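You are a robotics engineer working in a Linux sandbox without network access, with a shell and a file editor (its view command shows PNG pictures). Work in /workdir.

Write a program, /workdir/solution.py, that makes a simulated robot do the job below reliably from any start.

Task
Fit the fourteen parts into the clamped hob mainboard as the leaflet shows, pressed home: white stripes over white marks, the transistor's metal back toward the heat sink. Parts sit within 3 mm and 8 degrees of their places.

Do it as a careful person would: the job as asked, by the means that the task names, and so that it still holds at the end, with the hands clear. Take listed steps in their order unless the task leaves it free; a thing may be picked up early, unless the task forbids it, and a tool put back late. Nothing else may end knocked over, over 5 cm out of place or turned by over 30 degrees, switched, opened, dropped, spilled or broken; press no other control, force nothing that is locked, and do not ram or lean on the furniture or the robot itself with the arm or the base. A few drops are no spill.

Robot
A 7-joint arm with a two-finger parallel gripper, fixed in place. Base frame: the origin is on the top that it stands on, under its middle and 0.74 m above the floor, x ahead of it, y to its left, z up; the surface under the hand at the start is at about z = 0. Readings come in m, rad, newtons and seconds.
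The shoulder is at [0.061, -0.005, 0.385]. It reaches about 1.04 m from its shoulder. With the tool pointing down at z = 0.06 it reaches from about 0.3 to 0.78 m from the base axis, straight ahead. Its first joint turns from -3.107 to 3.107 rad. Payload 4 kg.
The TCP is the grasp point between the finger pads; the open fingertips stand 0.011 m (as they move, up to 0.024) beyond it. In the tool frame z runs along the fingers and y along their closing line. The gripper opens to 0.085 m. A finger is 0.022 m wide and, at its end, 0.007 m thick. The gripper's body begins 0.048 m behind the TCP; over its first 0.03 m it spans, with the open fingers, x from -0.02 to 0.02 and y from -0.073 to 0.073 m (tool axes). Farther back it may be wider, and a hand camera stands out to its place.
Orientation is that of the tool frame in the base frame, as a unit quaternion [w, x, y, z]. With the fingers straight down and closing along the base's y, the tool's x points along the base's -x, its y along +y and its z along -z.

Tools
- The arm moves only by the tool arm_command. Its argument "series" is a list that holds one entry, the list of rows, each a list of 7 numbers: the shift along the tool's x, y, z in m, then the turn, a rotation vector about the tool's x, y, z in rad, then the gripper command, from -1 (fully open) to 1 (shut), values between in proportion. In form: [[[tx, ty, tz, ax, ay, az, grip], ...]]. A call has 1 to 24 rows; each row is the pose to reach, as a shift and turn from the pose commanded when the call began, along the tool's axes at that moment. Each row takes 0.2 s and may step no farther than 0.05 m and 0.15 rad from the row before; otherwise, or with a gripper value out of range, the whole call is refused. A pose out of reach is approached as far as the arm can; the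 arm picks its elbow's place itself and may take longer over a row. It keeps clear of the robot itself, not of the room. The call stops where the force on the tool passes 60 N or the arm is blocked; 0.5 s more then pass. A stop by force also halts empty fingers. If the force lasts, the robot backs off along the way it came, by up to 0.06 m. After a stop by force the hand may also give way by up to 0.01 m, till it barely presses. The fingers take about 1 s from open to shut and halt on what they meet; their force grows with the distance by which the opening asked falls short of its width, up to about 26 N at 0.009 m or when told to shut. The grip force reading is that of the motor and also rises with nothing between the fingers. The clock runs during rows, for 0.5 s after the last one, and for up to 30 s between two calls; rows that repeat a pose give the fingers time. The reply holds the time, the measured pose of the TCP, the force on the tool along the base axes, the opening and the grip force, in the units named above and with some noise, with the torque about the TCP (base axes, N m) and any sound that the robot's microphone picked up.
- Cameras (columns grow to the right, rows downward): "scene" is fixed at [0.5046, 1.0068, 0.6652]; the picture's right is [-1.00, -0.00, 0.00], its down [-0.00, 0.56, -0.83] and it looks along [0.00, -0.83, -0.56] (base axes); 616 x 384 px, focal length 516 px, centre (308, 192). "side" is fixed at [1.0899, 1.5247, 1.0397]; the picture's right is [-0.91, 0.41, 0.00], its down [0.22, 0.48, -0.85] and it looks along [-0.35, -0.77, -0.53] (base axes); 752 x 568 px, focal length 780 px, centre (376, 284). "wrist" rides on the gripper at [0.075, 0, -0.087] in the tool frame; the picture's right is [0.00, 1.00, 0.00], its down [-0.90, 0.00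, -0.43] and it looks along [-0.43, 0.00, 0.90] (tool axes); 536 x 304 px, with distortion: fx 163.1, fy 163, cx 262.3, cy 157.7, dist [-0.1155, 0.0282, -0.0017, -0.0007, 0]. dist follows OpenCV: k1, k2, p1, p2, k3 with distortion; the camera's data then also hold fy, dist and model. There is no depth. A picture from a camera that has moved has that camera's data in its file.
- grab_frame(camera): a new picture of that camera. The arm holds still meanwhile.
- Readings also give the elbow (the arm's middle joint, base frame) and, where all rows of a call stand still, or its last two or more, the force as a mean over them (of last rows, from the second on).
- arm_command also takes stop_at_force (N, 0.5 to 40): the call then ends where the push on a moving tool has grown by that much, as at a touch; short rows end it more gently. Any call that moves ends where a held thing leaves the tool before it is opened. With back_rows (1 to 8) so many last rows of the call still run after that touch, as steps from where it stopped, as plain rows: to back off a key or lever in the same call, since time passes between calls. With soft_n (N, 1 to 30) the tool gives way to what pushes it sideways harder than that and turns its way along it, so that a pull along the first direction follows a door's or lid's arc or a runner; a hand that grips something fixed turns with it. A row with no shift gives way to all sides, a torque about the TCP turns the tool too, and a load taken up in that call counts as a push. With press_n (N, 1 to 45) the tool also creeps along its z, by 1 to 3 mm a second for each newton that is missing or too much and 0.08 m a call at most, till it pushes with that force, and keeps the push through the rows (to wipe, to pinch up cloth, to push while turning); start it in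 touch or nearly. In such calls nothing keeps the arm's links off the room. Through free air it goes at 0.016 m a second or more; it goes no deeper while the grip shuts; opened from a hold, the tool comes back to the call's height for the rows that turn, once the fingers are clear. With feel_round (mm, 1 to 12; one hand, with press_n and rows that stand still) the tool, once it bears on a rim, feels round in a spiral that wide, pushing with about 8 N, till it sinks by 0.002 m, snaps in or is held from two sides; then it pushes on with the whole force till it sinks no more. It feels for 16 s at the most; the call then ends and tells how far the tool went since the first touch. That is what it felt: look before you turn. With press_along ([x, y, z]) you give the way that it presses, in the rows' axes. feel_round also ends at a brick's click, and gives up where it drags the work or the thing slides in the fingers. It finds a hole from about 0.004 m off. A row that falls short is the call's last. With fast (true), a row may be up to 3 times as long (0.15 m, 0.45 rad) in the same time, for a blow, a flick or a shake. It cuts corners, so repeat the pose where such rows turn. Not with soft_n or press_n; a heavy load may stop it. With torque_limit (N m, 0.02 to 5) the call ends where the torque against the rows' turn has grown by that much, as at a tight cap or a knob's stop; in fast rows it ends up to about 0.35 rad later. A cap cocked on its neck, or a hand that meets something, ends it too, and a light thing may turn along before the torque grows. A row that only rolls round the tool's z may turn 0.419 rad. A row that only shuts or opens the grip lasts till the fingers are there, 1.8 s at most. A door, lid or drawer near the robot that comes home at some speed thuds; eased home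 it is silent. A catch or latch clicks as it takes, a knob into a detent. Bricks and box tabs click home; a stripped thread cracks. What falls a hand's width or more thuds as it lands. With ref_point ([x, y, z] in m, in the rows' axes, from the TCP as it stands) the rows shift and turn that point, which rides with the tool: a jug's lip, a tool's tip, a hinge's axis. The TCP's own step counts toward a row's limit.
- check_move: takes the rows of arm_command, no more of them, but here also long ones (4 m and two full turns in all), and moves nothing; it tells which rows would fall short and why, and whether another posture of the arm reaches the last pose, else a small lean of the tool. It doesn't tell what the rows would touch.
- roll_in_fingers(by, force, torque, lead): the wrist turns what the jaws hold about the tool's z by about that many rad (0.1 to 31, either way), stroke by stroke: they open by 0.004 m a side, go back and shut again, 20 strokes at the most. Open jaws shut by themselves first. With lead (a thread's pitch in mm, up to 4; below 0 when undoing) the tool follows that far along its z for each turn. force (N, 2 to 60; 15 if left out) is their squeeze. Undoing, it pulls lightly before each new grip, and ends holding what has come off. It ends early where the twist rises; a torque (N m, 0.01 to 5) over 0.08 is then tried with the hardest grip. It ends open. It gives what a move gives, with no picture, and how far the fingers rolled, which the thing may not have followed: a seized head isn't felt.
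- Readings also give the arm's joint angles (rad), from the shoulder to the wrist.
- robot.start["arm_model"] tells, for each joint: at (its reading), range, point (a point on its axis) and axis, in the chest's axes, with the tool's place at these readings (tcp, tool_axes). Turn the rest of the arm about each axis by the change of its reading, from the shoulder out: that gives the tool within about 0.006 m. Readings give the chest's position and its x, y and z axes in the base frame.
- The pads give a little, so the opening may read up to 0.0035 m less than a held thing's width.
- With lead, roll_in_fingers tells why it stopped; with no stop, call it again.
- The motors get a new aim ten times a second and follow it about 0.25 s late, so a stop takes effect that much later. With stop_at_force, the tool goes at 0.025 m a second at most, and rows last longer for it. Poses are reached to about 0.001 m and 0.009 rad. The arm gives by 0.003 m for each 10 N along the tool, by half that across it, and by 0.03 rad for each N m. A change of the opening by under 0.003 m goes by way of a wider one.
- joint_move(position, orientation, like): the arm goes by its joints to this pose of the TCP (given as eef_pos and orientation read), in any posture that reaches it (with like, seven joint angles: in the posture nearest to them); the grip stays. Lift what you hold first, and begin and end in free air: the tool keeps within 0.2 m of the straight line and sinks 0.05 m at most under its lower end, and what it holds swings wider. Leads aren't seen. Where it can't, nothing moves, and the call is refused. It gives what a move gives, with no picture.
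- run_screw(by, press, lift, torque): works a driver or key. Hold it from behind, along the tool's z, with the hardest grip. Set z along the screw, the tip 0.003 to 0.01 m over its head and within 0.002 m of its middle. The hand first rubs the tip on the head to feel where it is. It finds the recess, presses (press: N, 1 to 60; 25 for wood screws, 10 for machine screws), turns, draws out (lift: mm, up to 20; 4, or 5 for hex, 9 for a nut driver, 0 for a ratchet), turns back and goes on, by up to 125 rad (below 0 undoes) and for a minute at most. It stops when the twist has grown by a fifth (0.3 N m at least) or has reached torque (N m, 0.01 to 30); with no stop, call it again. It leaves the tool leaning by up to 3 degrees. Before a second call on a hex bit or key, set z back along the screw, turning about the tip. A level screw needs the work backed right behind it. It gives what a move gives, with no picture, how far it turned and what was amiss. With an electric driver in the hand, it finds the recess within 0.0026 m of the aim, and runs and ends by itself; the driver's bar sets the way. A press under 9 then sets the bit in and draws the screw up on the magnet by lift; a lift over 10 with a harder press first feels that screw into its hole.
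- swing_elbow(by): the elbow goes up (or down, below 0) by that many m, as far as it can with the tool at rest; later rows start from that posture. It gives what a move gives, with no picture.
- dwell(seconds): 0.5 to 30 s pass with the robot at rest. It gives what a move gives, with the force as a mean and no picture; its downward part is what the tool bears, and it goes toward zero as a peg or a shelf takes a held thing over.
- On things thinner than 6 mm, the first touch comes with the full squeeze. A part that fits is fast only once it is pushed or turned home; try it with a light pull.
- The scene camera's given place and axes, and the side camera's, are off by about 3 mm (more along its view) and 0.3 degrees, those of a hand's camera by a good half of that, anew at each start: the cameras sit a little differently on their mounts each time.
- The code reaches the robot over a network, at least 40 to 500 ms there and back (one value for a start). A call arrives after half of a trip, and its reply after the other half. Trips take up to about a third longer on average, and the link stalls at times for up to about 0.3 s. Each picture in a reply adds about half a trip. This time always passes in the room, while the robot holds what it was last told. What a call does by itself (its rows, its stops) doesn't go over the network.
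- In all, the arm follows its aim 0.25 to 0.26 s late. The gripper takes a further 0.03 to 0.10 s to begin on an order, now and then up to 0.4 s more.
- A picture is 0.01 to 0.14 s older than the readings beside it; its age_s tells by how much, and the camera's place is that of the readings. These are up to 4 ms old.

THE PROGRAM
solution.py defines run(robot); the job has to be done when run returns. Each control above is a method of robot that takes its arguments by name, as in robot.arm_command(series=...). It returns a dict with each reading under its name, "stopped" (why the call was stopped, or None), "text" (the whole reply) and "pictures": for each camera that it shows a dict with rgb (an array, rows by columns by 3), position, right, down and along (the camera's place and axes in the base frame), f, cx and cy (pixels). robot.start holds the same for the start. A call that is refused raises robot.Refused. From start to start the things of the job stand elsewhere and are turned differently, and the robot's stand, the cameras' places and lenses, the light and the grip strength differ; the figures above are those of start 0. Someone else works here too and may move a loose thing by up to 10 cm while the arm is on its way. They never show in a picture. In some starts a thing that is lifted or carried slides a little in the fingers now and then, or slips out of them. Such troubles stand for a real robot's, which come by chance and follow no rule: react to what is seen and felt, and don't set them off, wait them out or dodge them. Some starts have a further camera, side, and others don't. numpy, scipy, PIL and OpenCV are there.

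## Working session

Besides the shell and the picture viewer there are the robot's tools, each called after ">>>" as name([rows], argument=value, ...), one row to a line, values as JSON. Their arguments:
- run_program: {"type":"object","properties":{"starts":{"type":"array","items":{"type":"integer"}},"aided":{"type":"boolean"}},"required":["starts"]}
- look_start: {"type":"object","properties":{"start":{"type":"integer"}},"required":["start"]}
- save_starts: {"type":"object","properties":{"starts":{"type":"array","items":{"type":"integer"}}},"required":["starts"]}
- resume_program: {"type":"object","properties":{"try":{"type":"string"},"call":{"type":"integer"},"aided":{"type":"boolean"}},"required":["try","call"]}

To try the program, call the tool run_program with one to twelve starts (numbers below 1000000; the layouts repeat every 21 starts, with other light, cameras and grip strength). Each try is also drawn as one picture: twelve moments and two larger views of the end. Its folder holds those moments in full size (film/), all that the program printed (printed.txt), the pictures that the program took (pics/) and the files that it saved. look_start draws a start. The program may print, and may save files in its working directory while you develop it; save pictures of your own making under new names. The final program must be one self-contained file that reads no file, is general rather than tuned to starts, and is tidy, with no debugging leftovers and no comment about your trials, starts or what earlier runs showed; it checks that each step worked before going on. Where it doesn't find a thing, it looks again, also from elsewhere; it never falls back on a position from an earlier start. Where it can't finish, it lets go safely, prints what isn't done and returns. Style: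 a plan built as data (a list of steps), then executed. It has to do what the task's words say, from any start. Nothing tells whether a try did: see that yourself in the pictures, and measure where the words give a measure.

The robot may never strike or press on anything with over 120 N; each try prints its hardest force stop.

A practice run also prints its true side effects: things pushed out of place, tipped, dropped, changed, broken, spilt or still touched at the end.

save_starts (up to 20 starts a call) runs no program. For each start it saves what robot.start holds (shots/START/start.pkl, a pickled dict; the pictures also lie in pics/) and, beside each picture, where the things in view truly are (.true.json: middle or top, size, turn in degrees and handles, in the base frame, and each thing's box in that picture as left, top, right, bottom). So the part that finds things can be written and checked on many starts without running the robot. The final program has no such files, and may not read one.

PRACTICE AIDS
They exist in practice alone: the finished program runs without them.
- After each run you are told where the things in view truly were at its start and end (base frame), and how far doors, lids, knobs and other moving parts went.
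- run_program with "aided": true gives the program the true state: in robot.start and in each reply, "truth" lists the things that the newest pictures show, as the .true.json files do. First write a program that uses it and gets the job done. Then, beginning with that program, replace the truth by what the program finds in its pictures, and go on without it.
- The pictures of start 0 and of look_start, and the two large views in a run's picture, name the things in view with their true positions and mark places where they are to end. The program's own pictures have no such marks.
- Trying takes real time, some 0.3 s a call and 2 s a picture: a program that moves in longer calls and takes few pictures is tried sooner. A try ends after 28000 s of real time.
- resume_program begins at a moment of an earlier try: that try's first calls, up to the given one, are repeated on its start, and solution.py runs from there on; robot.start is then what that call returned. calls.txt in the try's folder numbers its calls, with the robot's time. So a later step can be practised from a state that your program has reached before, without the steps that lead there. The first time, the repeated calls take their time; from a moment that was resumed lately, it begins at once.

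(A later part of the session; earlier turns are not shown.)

>>> run_program(starts=[137,138,139,140,141,142,143,144,145,146,152])

```text
start 137: the program ran to its end; ended at 1617 s after 775 calls; force stops 0; side effects: none; picture: runs/035_start137/film.png
truly, at the start (base frame, m): heat sink middle [0.208, 0.551, 0.014], turned -88.0 degrees; power transistor middle [0.306, 0.657, 0.022], turned -88.0 degrees; rectifier module middle [0.217, 0.091, 0.021], turned -98.0 degrees; ring choke middle [0.485, 0.646, 0.008], turned 49.0 degrees; black film capacitor middle [0.448, 0.309, 0.009], turned -85.0 degrees; control card middle [0.264, 0.064, 0.025], turned -98.0 degrees; grey film capacitor middle [0.459, 0.345, 0.015], turned -175.0 degrees; small transformer middle [0.185, 0.656, 0.014], turned 15.0 degrees; ceramic fuse middle [0.318, 0.325, 0.023], turned -159.0 degrees; yellow film capacitor middle [0.175, 0.469, 0.007], turned 128.0 degrees; white relay middle [0.338, 0.118, 0.008], turned 170.0 degrees; blue can capacitor middle [0.402, 0.179, 0.007], turned -160.0 degrees; purple can capacitor middle [0.203, 0.309, 0.006], turned -2.0 degrees; buzzer middle [0.291, -0.097, 0.01], turned -160.0 degrees; pink parts block middle [0.309, 0.595, 0.007], turned -88.0 degrees; leaflet middle [0.597, 0.356, 0.133], turned -91.0 degrees
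truly, at the end (base frame, m): heat sink middle [0.374, 0.386, 0.033], turned 90.0 degrees; power transistor middle [0.355, 0.412, 0.028], turned -90.0 degrees; rectifier module middle [0.355, 0.366, 0.028], turned -90.0 degrees; ring choke middle [0.374, 0.306, 0.035], turned -90.0 degrees; black film capacitor middle [0.374, 0.25, 0.031], turned 90.0 degrees; control card middle [0.326, 0.388, 0.031], turned -90.0 degrees; grey film capacitor middle [0.332, 0.31, 0.032], turned 90.0 degrees; small transformer middle [0.332, 0.252, 0.028], turned 90.0 degrees; ceramic fuse middle [0.29, 0.414, 0.027], turned -90.0 degrees; yellow film capacitor middle [0.29, 0.364, 0.028], turned -90.0 degrees; white relay middle [0.29, 0.326, 0.026], turned -90.0 degrees; blue can capacitor middle [0.29, 0.294, 0.03], turned -90.0 degrees; purple can capacitor middle [0.29, 0.266, 0.028], turned -90.0 degrees; buzzer middle [0.29, 0.237, 0.025], turned -90.0 degrees; pink parts block middle [0.217, 0.085, 0.012], turned -98.0 degrees; pink parts block middle [0.309, 0.595, 0.007], turned -88.0 degrees
All fourteen parts are fitted.

start 138: the program ran to its end; ended at 1810 s after 797 calls; force stops 0; side effects: none; picture: runs/035_start138/film.png
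truly, at the start (base frame, m): heat sink middle [0.546, -0.07, 0.019], turned -129.0 degrees; power transistor middle [0.597, -0.327, 0.022], turned 180.0 degrees; rectifier module middle [-0.017, -0.287, 0.021], turned -163.0 degrees; ring choke middle [0.379, -0.451, 0.008], turned 68.0 degrees; black film capacitor middle [0.038, -0.562, 0.009], turned 23.0 degrees; control card middle [-0.021, -0.34, 0.025], turned -163.0 degrees; grey film capacitor middle [0.66, -0.388, 0.01], turned 80.0 degrees; small transformer middle [0.553, -0.452, 0.014], turned -70.0 degrees; ceramic fuse middle [0.041, -0.469, 0.003], turned -175.0 degrees; yellow film capacitor middle [0.251, -0.427, 0.007], turned 54.0 degrees; white relay middle [0.104, -0.37, 0.008], turned 113.0 degrees; blue can capacitor middle [0.33, -0.235, 0.007], turned -156.0 degrees; purple can capacitor middle [0.449, -0.176, 0.006], turned -75.0 degrees; buzzer middle [0.138, -0.469, 0.01], turned 180.0 degrees; pink parts block middle [0.535, -0.327, 0.007], turned 180.0 degrees
truly, at the end (base frame, m): heat sink middle [0.336, -0.374, 0.033], turned 0.0 degrees; power transistor middle [0.361, -0.355, 0.029], turned -180.0 degrees; rectifier module middle [0.316, -0.355, 0.027], turned 180.0 degrees; ring choke middle [0.256, -0.374, 0.035], turned 180.0 degrees; black film capacitor middle [0.2, -0.374, 0.031], turned 180.0 degrees; control card middle [0.338, -0.326, 0.031], turned 180.0 degrees; grey film capacitor middle [0.26, -0.332, 0.032], turned 180.0 degrees; small transformer middle [0.202, -0.332, 0.028], turned 0.0 degrees; ceramic fuse middle [0.362, -0.29, 0.027], turned 0.0 degrees; yellow film capacitor middle [0.314, -0.29, 0.028], turned 180.0 degrees; white relay middle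 [0.276, -0.29, 0.025], turned 0.0 degrees; blue can capacitor middle [0.244, -0.29, 0.03], turned 180.0 degrees; purple can capacitor middle [0.216, -0.29, 0.028], turned 180.0 degrees; buzzer middle [0.187, -0.29, 0.025], turned 180.0 degrees; pink parts block middle [0.535, -0.327, 0.007], turned 180.0 degrees; pink parts block middle [-0.024, -0.288, 0.012], turned -163.0 degrees
blue can: the fingers did not shut on it as they should; trying again
blue can: the fingers met something; trying again
blue can: the fingers met something; trying again
blue can: the fingers did not shut on it as they should; trying again
All fourteen parts are fitted.

start 139: the program ran to its end; ended at 1414 s after 604 calls; force stops 0; side effects: none; picture: runs/035_start139/film.png
truly, at the start (base frame, m): heat sink middle [0.386, 0.126, 0.019], turned 75.0 degrees; power transistor middle [0.689, 0.226, 0.022], turned -135.0 degrees; rectifier module middle [0.25, -0.108, 0.021], turned -163.0 degrees; ring choke middle [0.748, 0.251, 0.008], turned -90.0 degrees; black film capacitor middle [0.541, -0.083, 0.009], turned -153.0 degrees; control card middle [0.246, -0.161, 0.025], turned -163.0 degrees; grey film capacitor middle [0.498, 0.273, 0.01], turned -28.0 degrees; small transformer middle [0.619, -0.041, 0.014], turned 122.0 degrees; ceramic fuse middle [0.416, -0.061, 0.023], turned -119.0 degrees; yellow film capacitor middle [0.691, 0.031, 0.007], turned -138.0 degrees; white relay middle [0.359, -0.232, 0.008], turned 101.0 degrees; blue can capacitor middle [0.414, -0.196, 0.007], turned 67.0 degrees; purple can capacitor middle [0.713, 0.072, 0.006], turned -152.0 degrees; buzzer middle [0.138, -0.187, 0.008], turned 110.0 degrees; pink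 parts block middle [0.645, 0.183, 0.007], turned -135.0 degrees; leaflet middle [0.641, -0.205, 0.133], turned -135.0 degrees
truly, at the end (base frame, m): heat sink middle [0.537, 0.009, 0.033], turned 45.0 degrees; power transistor middle [0.542, 0.04, 0.028], turned -135.0 degrees; rectifier module middle [0.51, 0.008, 0.027], turned -135.0 degrees; ring choke middle [0.481, -0.048, 0.035], turned 45.0 degrees; black film capacitor middle [0.441, -0.088, 0.031], turned 45.0 degrees; control card middle [0.505, 0.044, 0.031], turned -135.0 degrees; grey film capacitor middle [0.454, -0.015, 0.032], turned 45.0 degrees; small transformer middle [0.413, -0.056, 0.028], turned 45.0 degrees; ceramic fuse middle [0.496, 0.086, 0.027], turned 45.0 degrees; yellow film capacitor middle [0.462, 0.052, 0.028], turned -135.0 degrees; white relay middle [0.436, 0.026, 0.025], turned -135.0 degrees; blue can capacitor middle [0.413, 0.003, 0.03], turned -135.0 degrees; purple can capacitor middle [0.393, -0.017, 0.028], turned -135.0 degrees; buzzer middle [0.373, -0.037, 0.024], turned 45.0 degrees; pink parts block middle [0.245, -0.109, 0.012], turned -163.0 degrees; pink parts block middle [0.645, 0.182, 0.007], turned -135.0 degrees
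All fourteen parts are fitted.

start 140: the program ran to its end; ended at 1612 s after 673 calls; force stops 0; side effects: none; picture: runs/035_start140/film.png
truly, at the start (base frame, m): heat sink middle [0.449, -0.476, 0.019], turned 58.0 degrees; power transistor middle [0.476, -0.288, 0.022], turned 176.0 degrees; rectifier module middle [-0.094, -0.213, 0.021], turned 179.0 degrees; ring choke middle [0.361, -0.122, 0.008], turned -15.0 degrees; black film capacitor middle [-0.199, -0.435, 0.009], turned -171.0 degrees; control card middle [-0.114, -0.263, 0.025], turned 179.0 degrees; grey film capacitor middle [0.604, -0.225, 0.01], turned 5.0 degrees; small transformer middle [0.173, -0.372, 0.014], turned -133.0 degrees; ceramic fuse middle [-0.137, -0.231, 0.017], turned -40.0 degrees; yellow film capacitor middle [0.277, -0.161, 0.007], turned -147.0 degrees; white relay middle [0.118, -0.389, 0.008], turned 176.0 degrees; blue can capacitor middle [0.02, -0.367, 0.007], turned 22.0 degrees; purple can capacitor middle [0.467, -0.132, 0.006], turned 179.0 degrees; buzzer middle [0.004, -0.338, 0.01], turned -35.0 degrees; pink parts block middle [0.414, -0.284, 0.007], turned 176.0 degrees; leaflet middle [0.171, -0.549, 0.133], turned 179.0 degrees
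truly, at the end (base frame, m): heat sink middle [0.236, -0.324, 0.033], turned 0.0 degrees; power transistor middle [0.262, -0.305, 0.029], turned 180.0 degrees; rectifier module middle [0.216, -0.305, 0.028], turned 180.0 degrees; ring choke middle [0.156, -0.324, 0.035], turned 180.0 degrees; black film capacitor middle [0.1, -0.324, 0.031], turned 0.0 degrees; control card middle [0.238, -0.276, 0.031], turned 180.0 degrees; grey film capacitor middle [0.16, -0.282, 0.032], turned 0.0 degrees; small transformer middle [0.102, -0.282, 0.028], turned 180.0 degrees; ceramic fuse middle [0.263, -0.24, 0.027], turned 0.0 degrees; yellow film capacitor middle [0.214, -0.24, 0.028], turned 180.0 degrees; white relay middle [0.176, -0.24, 0.025], turned 180.0 degrees; blue can capacitor middle [0.144, -0.24, 0.03], turned 180.0 degrees; purple can capacitor middle [0.116, -0.24, 0.028], turned 180.0 degrees; buzzer middle [0.087, -0.24, 0.024], turned 180.0 degrees; leaflet middle [0.171, -0.549, 0.133], turned 179.0 degrees; pink parts block middle [-0.098, -0.213, 0.012], turned 179.0 degrees
All fourteen parts are fitted.

start 141: the program ran to its end; ended at 1802 s after 722 calls; force stops 0; side effects: none; picture: runs/035_start141/film.png
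truly, at the start (base frame, m): heat sink middle [0.345, -0.197, 0.019], turned 38.0 degrees; power transistor middle [0.447, -0.327, 0.022], turned 180.0 degrees; rectifier module middle [-0.12, -0.278, 0.021], turned 176.0 degrees; ring choke middle [0.464, -0.078, 0.008], turned 128.0 degrees; black film capacitor middle [0.014, -0.43, 0.009], turned 177.0 degrees; control card middle [-0.143, -0.327, 0.025], turned 176.0 degrees; grey film capacitor middle [0.234, -0.234, 0.01], turned -4.0 degrees; small transformer middle [0.362, -0.447, 0.014], turned -108.0 degrees; ceramic fuse middle [-0.105, -0.429, 0.003], turned -80.0 degrees; yellow film capacitor middle [0.47, -0.418, 0.014], turned 119.0 degrees; white relay middle [-0.036, -0.389, 0.008], turned 81.0 degrees; blue can capacitor middle [0.167, -0.214, 0.007], turned -57.0 degrees; purple can capacitor middle [0.552, -0.372, 0.006], turned 15.0 degrees; buzzer middle [-0.109, -0.523, 0.01], turned 116.0 degrees; leaflet middle [0.157, -0.585, 0.133], turned 177.0 degrees; pink parts block middle [0.385, -0.327, 0.007], turned 180.0 degrees
truly, at the end (base frame, m): heat sink middle [0.186, -0.374, 0.033], turned 180.0 degrees; power transistor middle [0.212, -0.355, 0.028], turned 180.0 degrees; rectifier module middle [0.166, -0.355, 0.027], turned 180.0 degrees; ring choke middle [0.106, -0.374, 0.035], turned 180.0 degrees; black film capacitor middle [0.049, -0.374, 0.031], turned 180.0 degrees; control card middle [0.188, -0.326, 0.031], turned 180.0 degrees; grey film capacitor middle [0.11, -0.332, 0.032], turned 180.0 degrees; small transformer middle [0.052, -0.332, 0.028], turned 180.0 degrees; ceramic fuse middle [0.21, -0.29, 0.027], turned 0.0 degrees; yellow film capacitor middle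 [0.164, -0.29, 0.028], turned 0.0 degrees; white relay middle [0.126, -0.29, 0.025], turned 0.0 degrees; blue can capacitor middle [0.094, -0.29, 0.03], turned 180.0 degrees; purple can capacitor middle [0.066, -0.29, 0.028], turned 180.0 degrees; buzzer middle [0.037, -0.29, 0.024], turned 180.0 degrees; pink parts block middle [-0.125, -0.278, 0.012], turned 176.0 degrees; pink parts block middle [0.385, -0.327, 0.007], turned 180.0 degrees
grey capacitor: it slipped out of the fingers; trying again
grey capacitor: it slipped out of the fingers; trying again
All fourteen parts are fitted.

start 142: the program ran to its end; ended at 1796 s after 764 calls; force stops 0; side effects: none; picture: runs/035_start142/film.png
truly, at the start (base frame, m): heat sink middle [0.468, 0.488, 0.019], turned 88.0 degrees; power transistor middle [0.644, 0.389, 0.022], turned -131.0 degrees; rectifier module middle [0.241, -0.013, 0.021], turned -134.0 degrees; ring choke middle [0.488, 0.289, 0.008], turned 56.0 degrees; black film capacitor middle [0.133, -0.215, 0.009], turned -108.0 degrees; control card middle [0.263, -0.062, 0.025], turned -134.0 degrees; grey film capacitor middle [0.755, 0.19, 0.01], turned 159.0 degrees; small transformer middle [0.521, 0.416, 0.014], turned -4.0 degrees; yellow film capacitor middle [0.312, 0.361, 0.007], turned 153.0 degrees; white relay middle [0.206, -0.14, 0.008], turned 132.0 degrees; blue can capacitor middle [0.333, -0.084, 0.007], turned -88.0 degrees; purple can capacitor middle [0.361, 0.232, 0.006], turned -166.0 degrees; buzzer middle [0.47, 0.066, 0.01], turned -18.0 degrees
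truly, at the end (base frame, m): heat sink middle [0.467, 0.15, 0.034], turned -135.0 degrees; power transistor middle [0.472, 0.182, 0.028], turned -135.0 degrees; rectifier module middle [0.439, 0.149, 0.028], turned -135.0 degrees; ring choke middle [0.41, 0.094, 0.036], turned 45.0 degrees; black film capacitor middle [0.371, 0.054, 0.031], turned 45.0 degrees; control card middle [0.434, 0.185, 0.031], turned -135.0 degrees; grey film capacitor middle [0.383, 0.126, 0.032], turned 45.0 degrees; small transformer middle [0.342, 0.085, 0.028], turned -135.0 degrees; ceramic fuse middle [0.426, 0.228, 0.027], turned -135.0 degrees; yellow film capacitor middle [0.392, 0.194, 0.028], turned -135.0 degrees; white relay middle [0.365, 0.167, 0.025], turned 45.0 degrees; blue can capacitor middle [0.342, 0.144, 0.029], turned -135.0 degrees; purple can capacitor middle [0.323, 0.125, 0.028], turned -135.0 degrees; buzzer middle [0.302, 0.104, 0.025], turned 45.0 degrees; pink parts block middle [0.238, -0.018, 0.012], turned -134.0 degrees; leaflet middle [0.598, -0.009, 0.133], turned -134.0 degrees
ring choke: it is not where it seemed to be; trying again
buzzer: the fingers met something; trying again
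All fourteen parts are fitted.

start 143: the program ran to its end; ended at 1823 s after 816 calls; force stops 0; side effects: none; picture: runs/035_start143/film.png
truly, at the start (base frame, m): heat sink middle [0.385, -0.503, 0.019], turned -90.0 degrees; power transistor middle [0.397, -0.327, 0.022], turned 180.0 degrees; rectifier module middle [-0.188, -0.324, 0.021], turned 179.0 degrees; ring choke middle [0.182, -0.22, 0.008], turned 131.0 degrees; black film capacitor middle [-0.031, -0.46, 0.009], turned 57.0 degrees; control card middle [-0.209, -0.373, 0.025], turned 179.0 degrees; grey film capacitor middle [0.14, -0.459, 0.01], turned 141.0 degrees; small transformer middle [0.347, -0.138, 0.014], turned -112.0 degrees; ceramic fuse middle [0.093, -0.207, 0.003], turned 8.0 degrees; yellow film capacitor middle [0.093, -0.448, 0.007], turned -178.0 degrees; white relay middle [-0.072, -0.348, 0.008], turned -37.0 degrees; blue can capacitor middle [-0.218, -0.457, 0.007], turned 44.0 degrees; purple can capacitor middle [0.265, -0.44, 0.006], turned 157.0 degrees; buzzer middle [-0.326, -0.448, 0.01], turned 177.0 degrees; pink parts block middle [0.335, -0.327, 0.007], turned 180.0 degrees; leaflet middle [0.08, -0.588, 0.133], turned 180.0 degrees
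truly, at the end (base frame, m): heat sink middle [0.136, -0.374, 0.033], turned 0.0 degrees; power transistor middle [0.162, -0.355, 0.028], turned 180.0 degrees; rectifier module middle [0.116, -0.355, 0.027], turned 180.0 degrees; ring choke middle [0.056, -0.374, 0.035], turned 0.0 degrees; black film capacitor middle [0.0, -0.374, 0.031], turned 180.0 degrees; control card middle [0.138, -0.326, 0.031], turned 180.0 degrees; grey film capacitor middle [0.06, -0.332, 0.032], turned 0.0 degrees; small transformer middle [0.002, -0.332, 0.029], turned 180.0 degrees; ceramic fuse middle [0.162, -0.29, 0.027], turned 180.0 degrees; yellow film capacitor middle [0.114, -0.29, 0.029], turned 180.0 degrees; white relay middle [0.076, -0.29, 0.026], turned 180.0 degrees; blue can capacitor middle [0.044, -0.29, 0.03], turned -180.0 degrees; purple can capacitor middle [0.016, -0.29, 0.027], turned 180.0 degrees; buzzer middle [-0.013, -0.29, 0.025], turned 0.0 degrees; pink parts block middle [-0.192, -0.324, 0.012], turned 179.0 degrees; pink parts block middle [0.335, -0.327, 0.007], turned 180.0 degrees
grey capacitor: it slipped out of the fingers; trying again
buzzer: it slipped out of the fingers; trying again
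All fourteen parts are fitted.

start 144: the program ran to its end; ended at 1723 s after 747 calls; force stops 0; side effects: none; picture: runs/035_start144/film.png
truly, at the start (base frame, m): heat sink middle [0.653, -0.304, 0.019], turned -163.0 degrees; power transistor middle [0.585, -0.186, 0.022], turned -154.0 degrees; rectifier module middle [0.047, -0.215, 0.021], turned -178.0 degrees; ring choke middle [0.444, -0.141, 0.008], turned -147.0 degrees; black film capacitor middle [-0.168, -0.214, 0.009], turned 129.0 degrees; control card middle [0.029, -0.265, 0.025], turned -178.0 degrees; grey film capacitor middle [0.637, -0.149, 0.01], turned -86.0 degrees; small transformer middle [0.535, -0.469, 0.014], turned 142.0 degrees; ceramic fuse middle [0.262, -0.397, 0.003], turned -76.0 degrees; yellow film capacitor middle [0.387, -0.403, 0.007], turned 79.0 degrees; white relay middle [0.046, -0.413, 0.008], turned -134.0 degrees; blue can capacitor middle [-0.041, -0.419, 0.007], turned -154.0 degrees; purple can capacitor middle [0.518, -0.381, 0.006], turned -51.0 degrees; buzzer middle [-0.063, -0.373, 0.01], turned 19.0 degrees; leaflet middle [0.287, -0.541, 0.133], turned -179.0 degrees; pink parts block middle [0.529, -0.213, 0.007], turned -154.0 degrees
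truly, at the end (base frame, m): heat sink middle [0.336, -0.324, 0.033], turned 0.0 degrees; power transistor middle [0.362, -0.305, 0.028], turned 180.0 degrees; rectifier module middle [0.316, -0.305, 0.027], turned 180.0 degrees; ring choke middle [0.256, -0.324, 0.036], turned 180.0 degrees; black film capacitor middle [0.2, -0.324, 0.031], turned 0.0 degrees; control card middle [0.338, -0.276, 0.032], turned 180.0 degrees; grey film capacitor middle [0.26, -0.282, 0.032], turned 0.0 degrees; small transformer middle [0.202, -0.282, 0.028], turned 0.0 degrees; ceramic fuse middle [0.362, -0.24, 0.027], turned 0.0 degrees; yellow film capacitor middle [0.314, -0.24, 0.028], turned 180.0 degrees; white relay middle [0.276, -0.24, 0.025], turned 0.0 degrees; blue can capacitor middle [0.244, -0.24, 0.03], turned -180.0 degrees; purple can capacitor middle [0.215, -0.24, 0.029], turned 180.0 degrees; buzzer middle [0.187, -0.24, 0.025], turned 0.0 degrees; pink parts block middle [0.042, -0.215, 0.012], turned -178.0 degrees; pink parts block middle [0.529, -0.213, 0.007], turned -154.0 degrees
purple can: the fingers met something; trying again
All fourteen parts are fitted.

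start 145: the program ran to its end; ended at 1923 s after 811 calls; force stops 0; side effects: none; picture: runs/035_start145/film.png
truly, at the start (base frame, m): heat sink middle [0.357, 0.758, 0.019], turned -177.0 degrees; power transistor middle [0.296, 0.688, 0.022], turned -86.0 degrees; rectifier module middle [0.23, 0.124, 0.021], turned -59.0 degrees; ring choke middle [0.165, 0.509, 0.008], turned -109.0 degrees; black film capacitor middle [0.401, 0.299, 0.009], turned 16.0 degrees; control card middle [0.284, 0.133, 0.025], turned -59.0 degrees; grey film capacitor middle [0.208, 0.647, 0.01], turned 174.0 degrees; small transformer middle [0.374, 0.502, 0.011], turned -163.0 degrees; ceramic fuse middle [0.298, 0.377, 0.023], turned -36.0 degrees; yellow film capacitor middle [0.406, 0.401, 0.007], turned -128.0 degrees; white relay middle [0.398, 0.155, 0.008], turned -95.0 degrees; blue can capacitor middle [0.428, 0.268, 0.007], turned -56.0 degrees; purple can capacitor middle [0.411, 0.579, 0.006], turned 130.0 degrees; buzzer middle [0.413, 0.047, 0.01], turned -151.0 degrees; pink parts block middle [0.301, 0.626, 0.007], turned -86.0 degrees
truly, at the end (base frame, m): heat sink middle [0.324, 0.436, 0.034], turned -90.0 degrees; power transistor middle [0.305, 0.462, 0.028], turned -90.0 degrees; rectifier module middle [0.305, 0.416, 0.028], turned -90.0 degrees; ring choke middle [0.324, 0.356, 0.036], turned 90.0 degrees; black film capacitor middle [0.324, 0.3, 0.031], turned 90.0 degrees; control card middle [0.276, 0.438, 0.031], turned -90.0 degrees; grey film capacitor middle [0.282, 0.36, 0.033], turned -90.0 degrees; small transformer middle [0.282, 0.303, 0.028], turned 90.0 degrees; ceramic fuse middle [0.24, 0.463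, 0.027], turned -90.0 degrees; yellow film capacitor middle [0.24, 0.414, 0.028], turned 90.0 degrees; white relay middle [0.24, 0.376, 0.025], turned 90.0 degrees; blue can capacitor middle [0.24, 0.344, 0.03], turned -90.0 degrees; purple can capacitor middle [0.24, 0.316, 0.028], turned -90.0 degrees; buzzer middle [0.24, 0.287, 0.024], turned -90.0 degrees; pink parts block middle [0.233, 0.121, 0.012], turned -59.0 degrees; pink parts block middle [0.301, 0.626, 0.007], turned -86.0 degrees
ring choke: it is not where it seemed to be; trying again
grey capacitor: the pins do not find their holes; trying again
All fourteen parts are fitted.

start 146: the program ran to its end; ended at 1979 s after 749 calls; force stops 0; side effects: none; picture: runs/035_start146/film.png
truly, at the start (base frame, m): heat sink middle [0.674, 0.17, 0.019], turned 0.0 degrees; power transistor middle [0.638, 0.337, 0.022], turned -139.0 degrees; rectifier module middle [0.269, -0.071, 0.021], turned -149.0 degrees; ring choke middle [0.361, 0.164, 0.008], turned 52.0 degrees; black film capacitor middle [0.493, -0.053, 0.009], turned -146.0 degrees; control card middle [0.278, -0.124, 0.025], turned -149.0 degrees; grey film capacitor middle [0.67, 0.411, 0.01], turned 65.0 degrees; small transformer middle [0.763, 0.266, 0.014], turned 71.0 degrees; yellow film capacitor middle [0.715, 0.366, 0.007], turned -14.0 degrees; white relay middle [0.313, -0.223, 0.008], turned 19.0 degrees; blue can capacitor middle [0.401, -0.168, 0.007], turned -21.0 degrees; purple can capacitor middle [0.409, 0.195, 0.006], turned -19.0 degrees; buzzer middle [0.35, -0.203, 0.01], turned 125.0 degrees; leaflet middle [0.643, -0.112, 0.133], turned -137.0 degrees; pink parts block middle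 [0.591, 0.296, 0.007], turned -139.0 degrees; pink parts block middle [0.265, -0.073, 0.012], turned -149.0 degrees
truly, at the end (base frame, m): heat sink middle [0.537, 0.079, 0.033], turned -135.0 degrees; power transistor middle [0.542, 0.111, 0.028], turned -135.0 degrees; rectifier module middle [0.51, 0.079, 0.027], turned -135.0 degrees; ring choke middle [0.481, 0.022, 0.036], turned 45.0 degrees; black film capacitor middle [0.441, -0.017, 0.031], turned -135.0 degrees; control card middle [0.505, 0.115, 0.031], turned -135.0 degrees; grey film capacitor middle [0.454, 0.055, 0.032], turned -135.0 degrees; small transformer middle [0.413, 0.014, 0.028], turned -135.0 degrees; ceramic fuse middle [0.497, 0.157, 0.027], turned 45.0 degrees; yellow film capacitor middle [0.462, 0.123, 0.028], turned -135.0 degrees; white relay middle [0.435, 0.096, 0.026], turned -135.0 degrees; blue can capacitor middle [0.413, 0.074, 0.031], turned -135.0 degrees; purple can capacitor middle [0.393, 0.054, 0.027], turned -135.0 degrees; buzzer middle [0.372, 0.033, 0.025], turned 45.0 degrees; pink parts block middle [0.264, -0.073, 0.012], turned -149.0 degrees; pink parts block middle [0.591, 0.296, 0.007], turned -139.0 degrees
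black capacitor: it has been moved; trying again
black capacitor: it is not where it seemed to be; trying again
buzzer: the pins do not find their holes; trying again
All fourteen parts are fitted.

start 152: the program ran to its end; ended at 2055 s after 800 calls; force stops 0; side effects: none; picture: runs/035_start152/film.png
truly, at the start (base frame, m): heat sink middle [0.649, 0.369, 0.019], turned 127.0 degrees; power transistor middle [0.618, 0.297, 0.022], turned -135.0 degrees; rectifier module middle [0.217, -0.104, 0.021], turned -135.0 degrees; ring choke middle [0.583, 0.134, 0.008], turned -55.0 degrees; black film capacitor middle [0.283, -0.222, 0.009], turned 117.0 degrees; control card middle [0.238, -0.153, 0.025], turned -135.0 degrees; grey film capacitor middle [0.311, 0.332, 0.01], turned -42.0 degrees; small transformer middle [0.811, 0.19, 0.014], turned 99.0 degrees; ceramic fuse middle [0.361, 0.192, 0.003], turned 17.0 degrees; yellow film capacitor middle [0.742, 0.17, 0.007], turned 143.0 degrees; white relay middle [0.314, -0.046, 0.008], turned 58.0 degrees; blue can capacitor middle [0.108, -0.245, 0.007], turned 136.0 degrees; purple can capacitor middle [0.722, 0.231, 0.006], turned -118.0 degrees; buzzer middle [0.369, -0.238, 0.01], turned -153.0 degrees; leaflet middle [0.602, -0.057, 0.133], turned -133.0 degrees; pink parts block middle [0.574, 0.253, 0.007], turned -135.0 degrees
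truly, at the end (base frame, m): heat sink middle [0.467, 0.079, 0.033], turned -135.0 degrees; power transistor middle [0.472, 0.111, 0.028], turned -135.0 degrees; rectifier module middle [0.439, 0.079, 0.027], turned -135.0 degrees; ring choke middle [0.41, 0.022, 0.035], turned -135.0 degrees; black film capacitor middle [0.37, -0.017, 0.031], turned 45.0 degrees; control card middle [0.434, 0.114, 0.031], turned -135.0 degrees; grey film capacitor middle [0.383, 0.055, 0.033], turned -135.0 degrees; small transformer middle [0.342, 0.014, 0.028], turned -135.0 degrees; ceramic fuse middle [0.425, 0.156, 0.027], turned -135.0 degrees; yellow film capacitor middle [0.392, 0.123, 0.029], turned -135.0 degrees; white relay middle [0.365, 0.096, 0.026], turned 45.0 degrees; blue can capacitor middle [0.342, 0.074, 0.03], turned -135.0 degrees; purple can capacitor middle [0.323, 0.054, 0.028], turned -135.0 degrees; buzzer middle [0.302, 0.033, 0.025], turned 45.0 degrees; pink parts block middle [0.212, -0.108, 0.012], turned -135.0 degrees; pink parts block middle [0.574, 0.253, 0.007], turned -135.0 degrees
All fourteen parts are fitted.
```

```bash
cd /workdir && cat > /tmp/chk.py <<'E'
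import numpy as np
N='sink trans rect choke black card grey trafo fuse yellow relay blue purple buzzer'.split()
S=np.array([(-56,42),(-82,23),(-36,23),(24,42),(80,42),(-58,-6),(20,0),(78,0),(-82,-42),(-34,-42),(4,-42),(36,-42),(64,-42),(93,-42)],float)
H=np.array([33,27.5,27,35,31,31,32,27.5,27,28,25,29.5,27.5,24]); POLAR={'trans','rect','card','blue','purple'}
D={137:"374 386 33 90;355 412 28 -90;355 366 28 -90;374 306 35 -90;374 250 31 90;326 388 31 -90;332 310 32 90;332 252 28 90;290 414 27 -90;290 364 28 -90;290 326 26 -90;290 294 30 -90;290 266 28 -90;290 237 25 -90",
138:"336 -374 33 0;361 -355 29 -180;316 -355 27 180;256 -374 35 180;200 -374 31 180;338 -326 31 180;260 -332 32 180;202 -332 28 0;362 -290 27 0;314 -290 28 180;276 -290 25 0;244 -290 30 180;216 -290 28 180;187 -290 25 180",
139:"537 9 33 45;542 40 28 -135;510 8 27 -135;481 -48 35 45;441 -88 31 45;505 44 31 -135;454 -15 32 45;413 -56 28 45;496 86 27 45;462 52 28 -135;436 26 25 -135;413 3 30 -135;393 -17 28 -135;373 -37 24 45",
140:"236 -324 33 0;262 -305 29 180;216 -305 28 180;156 -324 35 180;100 -324 31 0;238 -276 31 180;160 -282 32 0;102 -282 28 180;263 -240 27 0;214 -240 28 180;176 -240 25 180;144 -240 30 180;116 -240 28 180;87 -240 24 180",
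141:"186 -374 33 180;212 -355 28 180;166 -355 27 180;106 -374 35 180;49 -374 31 180;188 -326 31 180;110 -332 32 180;52 -332 28 180;210 -290 27 0;164 -290 28 0;126 -290 25 0;94 -290 30 180;66 -290 28 180;37 -290 24 180",
142:"467 150 34 -135;472 182 28 -135;439 149 28 -135;410 94 36 45;371 54 31 45;434 185 31 -135;383 126 32 45;342 85 28 -135;426 228 27 -135;392 194 28 -135;365 167 25 45;342 144 29 -135;323 125 28 -135;302 104 25 45",
143:"136 -374 33 0;162 -355 28 180;116 -355 27 180;56 -374 35 0;0 -374 31 180;138 -326 31 180;60 -332 32 0;2 -332 29 180;162 -290 27 180;114 -290 29 180;76 -290 26 180;44 -290 30 -180;16 -290 27 180;-13 -290 25 0",
144:"336 -324 33 0;362 -305 28 180;316 -305 27 180;256 -324 36 180;200 -324 31 0;338 -276 32 180;260 -282 32 0;202 -282 28 0;362 -240 27 0;314 -240 28 180;276 -240 25 0;244 -240 30 -180;215 -240 29 180;187 -240 25 0",
145:"324 436 34 -90;305 462 28 -90;305 416 28 -90;324 356 36 90;324 300 31 90;276 438 31 -90;282 360 33 -90;282 303 28 90;240 463 27 -90;240 414 28 90;240 376 25 90;240 344 30 -90;240 316 28 -90;240 287 24 -90",
146:"537 79 33 -135;542 111 28 -135;510 79 27 -135;481 22 36 45;441 -17 31 -135;505 115 31 -135;454 55 32 -135;413 14 28 -135;497 157 27 45;462 123 28 -135;435 96 26 -135;413 74 31 -135;393 54 27 -135;372 33 25 45",
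152:"467 79 33 -135;472 111 28 -135;439 79 27 -135;410 22 35 -135;370 -17 31 45;434 114 31 -135;383 55 33 -135;342 14 28 -135;425 156 27 -135;392 123 29 -135;365 96 26 45;342 74 30 -135;323 54 28 -135;302 33 25 45"}
for k,t in D.items():
    A=np.array([r.split() for r in t.split(';')],float); p=A[:,0]+1j*A[:,1]; s=S[:,0]+1j*S[:,1]
    r=np.vdot(s-s.mean(),p-p.mean()); r/=abs(r); e=np.hypot(abs(p-p.mean()-r*(s-s.mean())),A[:,2]-H); yaw=np.degrees(np.angle(r))
    dy=[abs((a-yaw+90)%(360 if n in POLAR else 180)-90) for a,n in zip(A[:,3],N)]
    print(k,'worst %.1f mm (%s), worst yaw %.1f deg, highest +%.1f mm'%(e.max(),N[e.argmax()],max(dy),(A[:,2]-H).max()))
E
python3 /tmp/chk.py; md5sum solution.py runs/035_start137/solution.py old/final_035.py; grep -n "open(\|debug\|truth\|pickle\|imwrite" solution.py; head -30 solution.py
```

```text
137 worst 1.8 mm (fuse), worst yaw 0.1 deg, highest +1.0 mm
138 worst 1.8 mm (trans), worst yaw 0.0 deg, highest +1.5 mm
139 worst 0.7 mm (trans), worst yaw 0.0 deg, highest +0.5 mm
140 worst 1.5 mm (trans), worst yaw 0.0 deg, highest +1.5 mm
141 worst 1.8 mm (fuse), worst yaw 0.0 deg, highest +0.5 mm
142 worst 1.1 mm (choke), worst yaw 0.0 deg, highest +1.0 mm
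143 worst 1.5 mm (trafo), worst yaw 0.0 deg, highest +1.5 mm
144 worst 1.8 mm (purple), worst yaw 0.0 deg, highest +1.5 mm
145 worst 1.0 mm (grey), worst yaw 0.0 deg, highest +1.0 mm
146 worst 1.6 mm (blue), worst yaw 0.0 deg, highest +1.5 mm
152 worst 1.1 mm (fuse), worst yaw 0.1 deg, highest +1.0 mm
2bb7252cdc092b46f6f792129ea2c580  solution.py
2bb7252cdc092b46f6f792129ea2c580  runs/035_start137/solution.py
2bb7252cdc092b46f6f792129ea2c580  old/final_035.py
"""Fits the fourteen parts into the clamped hob mainboard, in the leaflet's order.

The hand camera finds the board, what stands round it and the parts, by matching models of them to its pictures.
A part is looked at from close by, laid down anew until it can be gripped for its seat, felt into its holes and
pressed until it is heard to snap home. The plan is the list of steps in run(), at the end of this file.
"""
import collections
import functools
import itertools
from dataclasses import dataclass, replace

import cv2
import numpy as np
from scipy.optimize import least_squares
from scipy.spatial import ConvexHull
from scipy.spatial.transform import Rotation

MM = 0.001
DEG = np.pi / 180
X, Y, Z = np.eye(3)


# ---------------------------------------------------------------- geometry

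def unit(v):
    return np.asarray(v, float) / (np.linalg.norm(v) + 1e-12)


def turn(vector):
    return cv2.Rodrigues(np.asarray(vector, float))[0]
```

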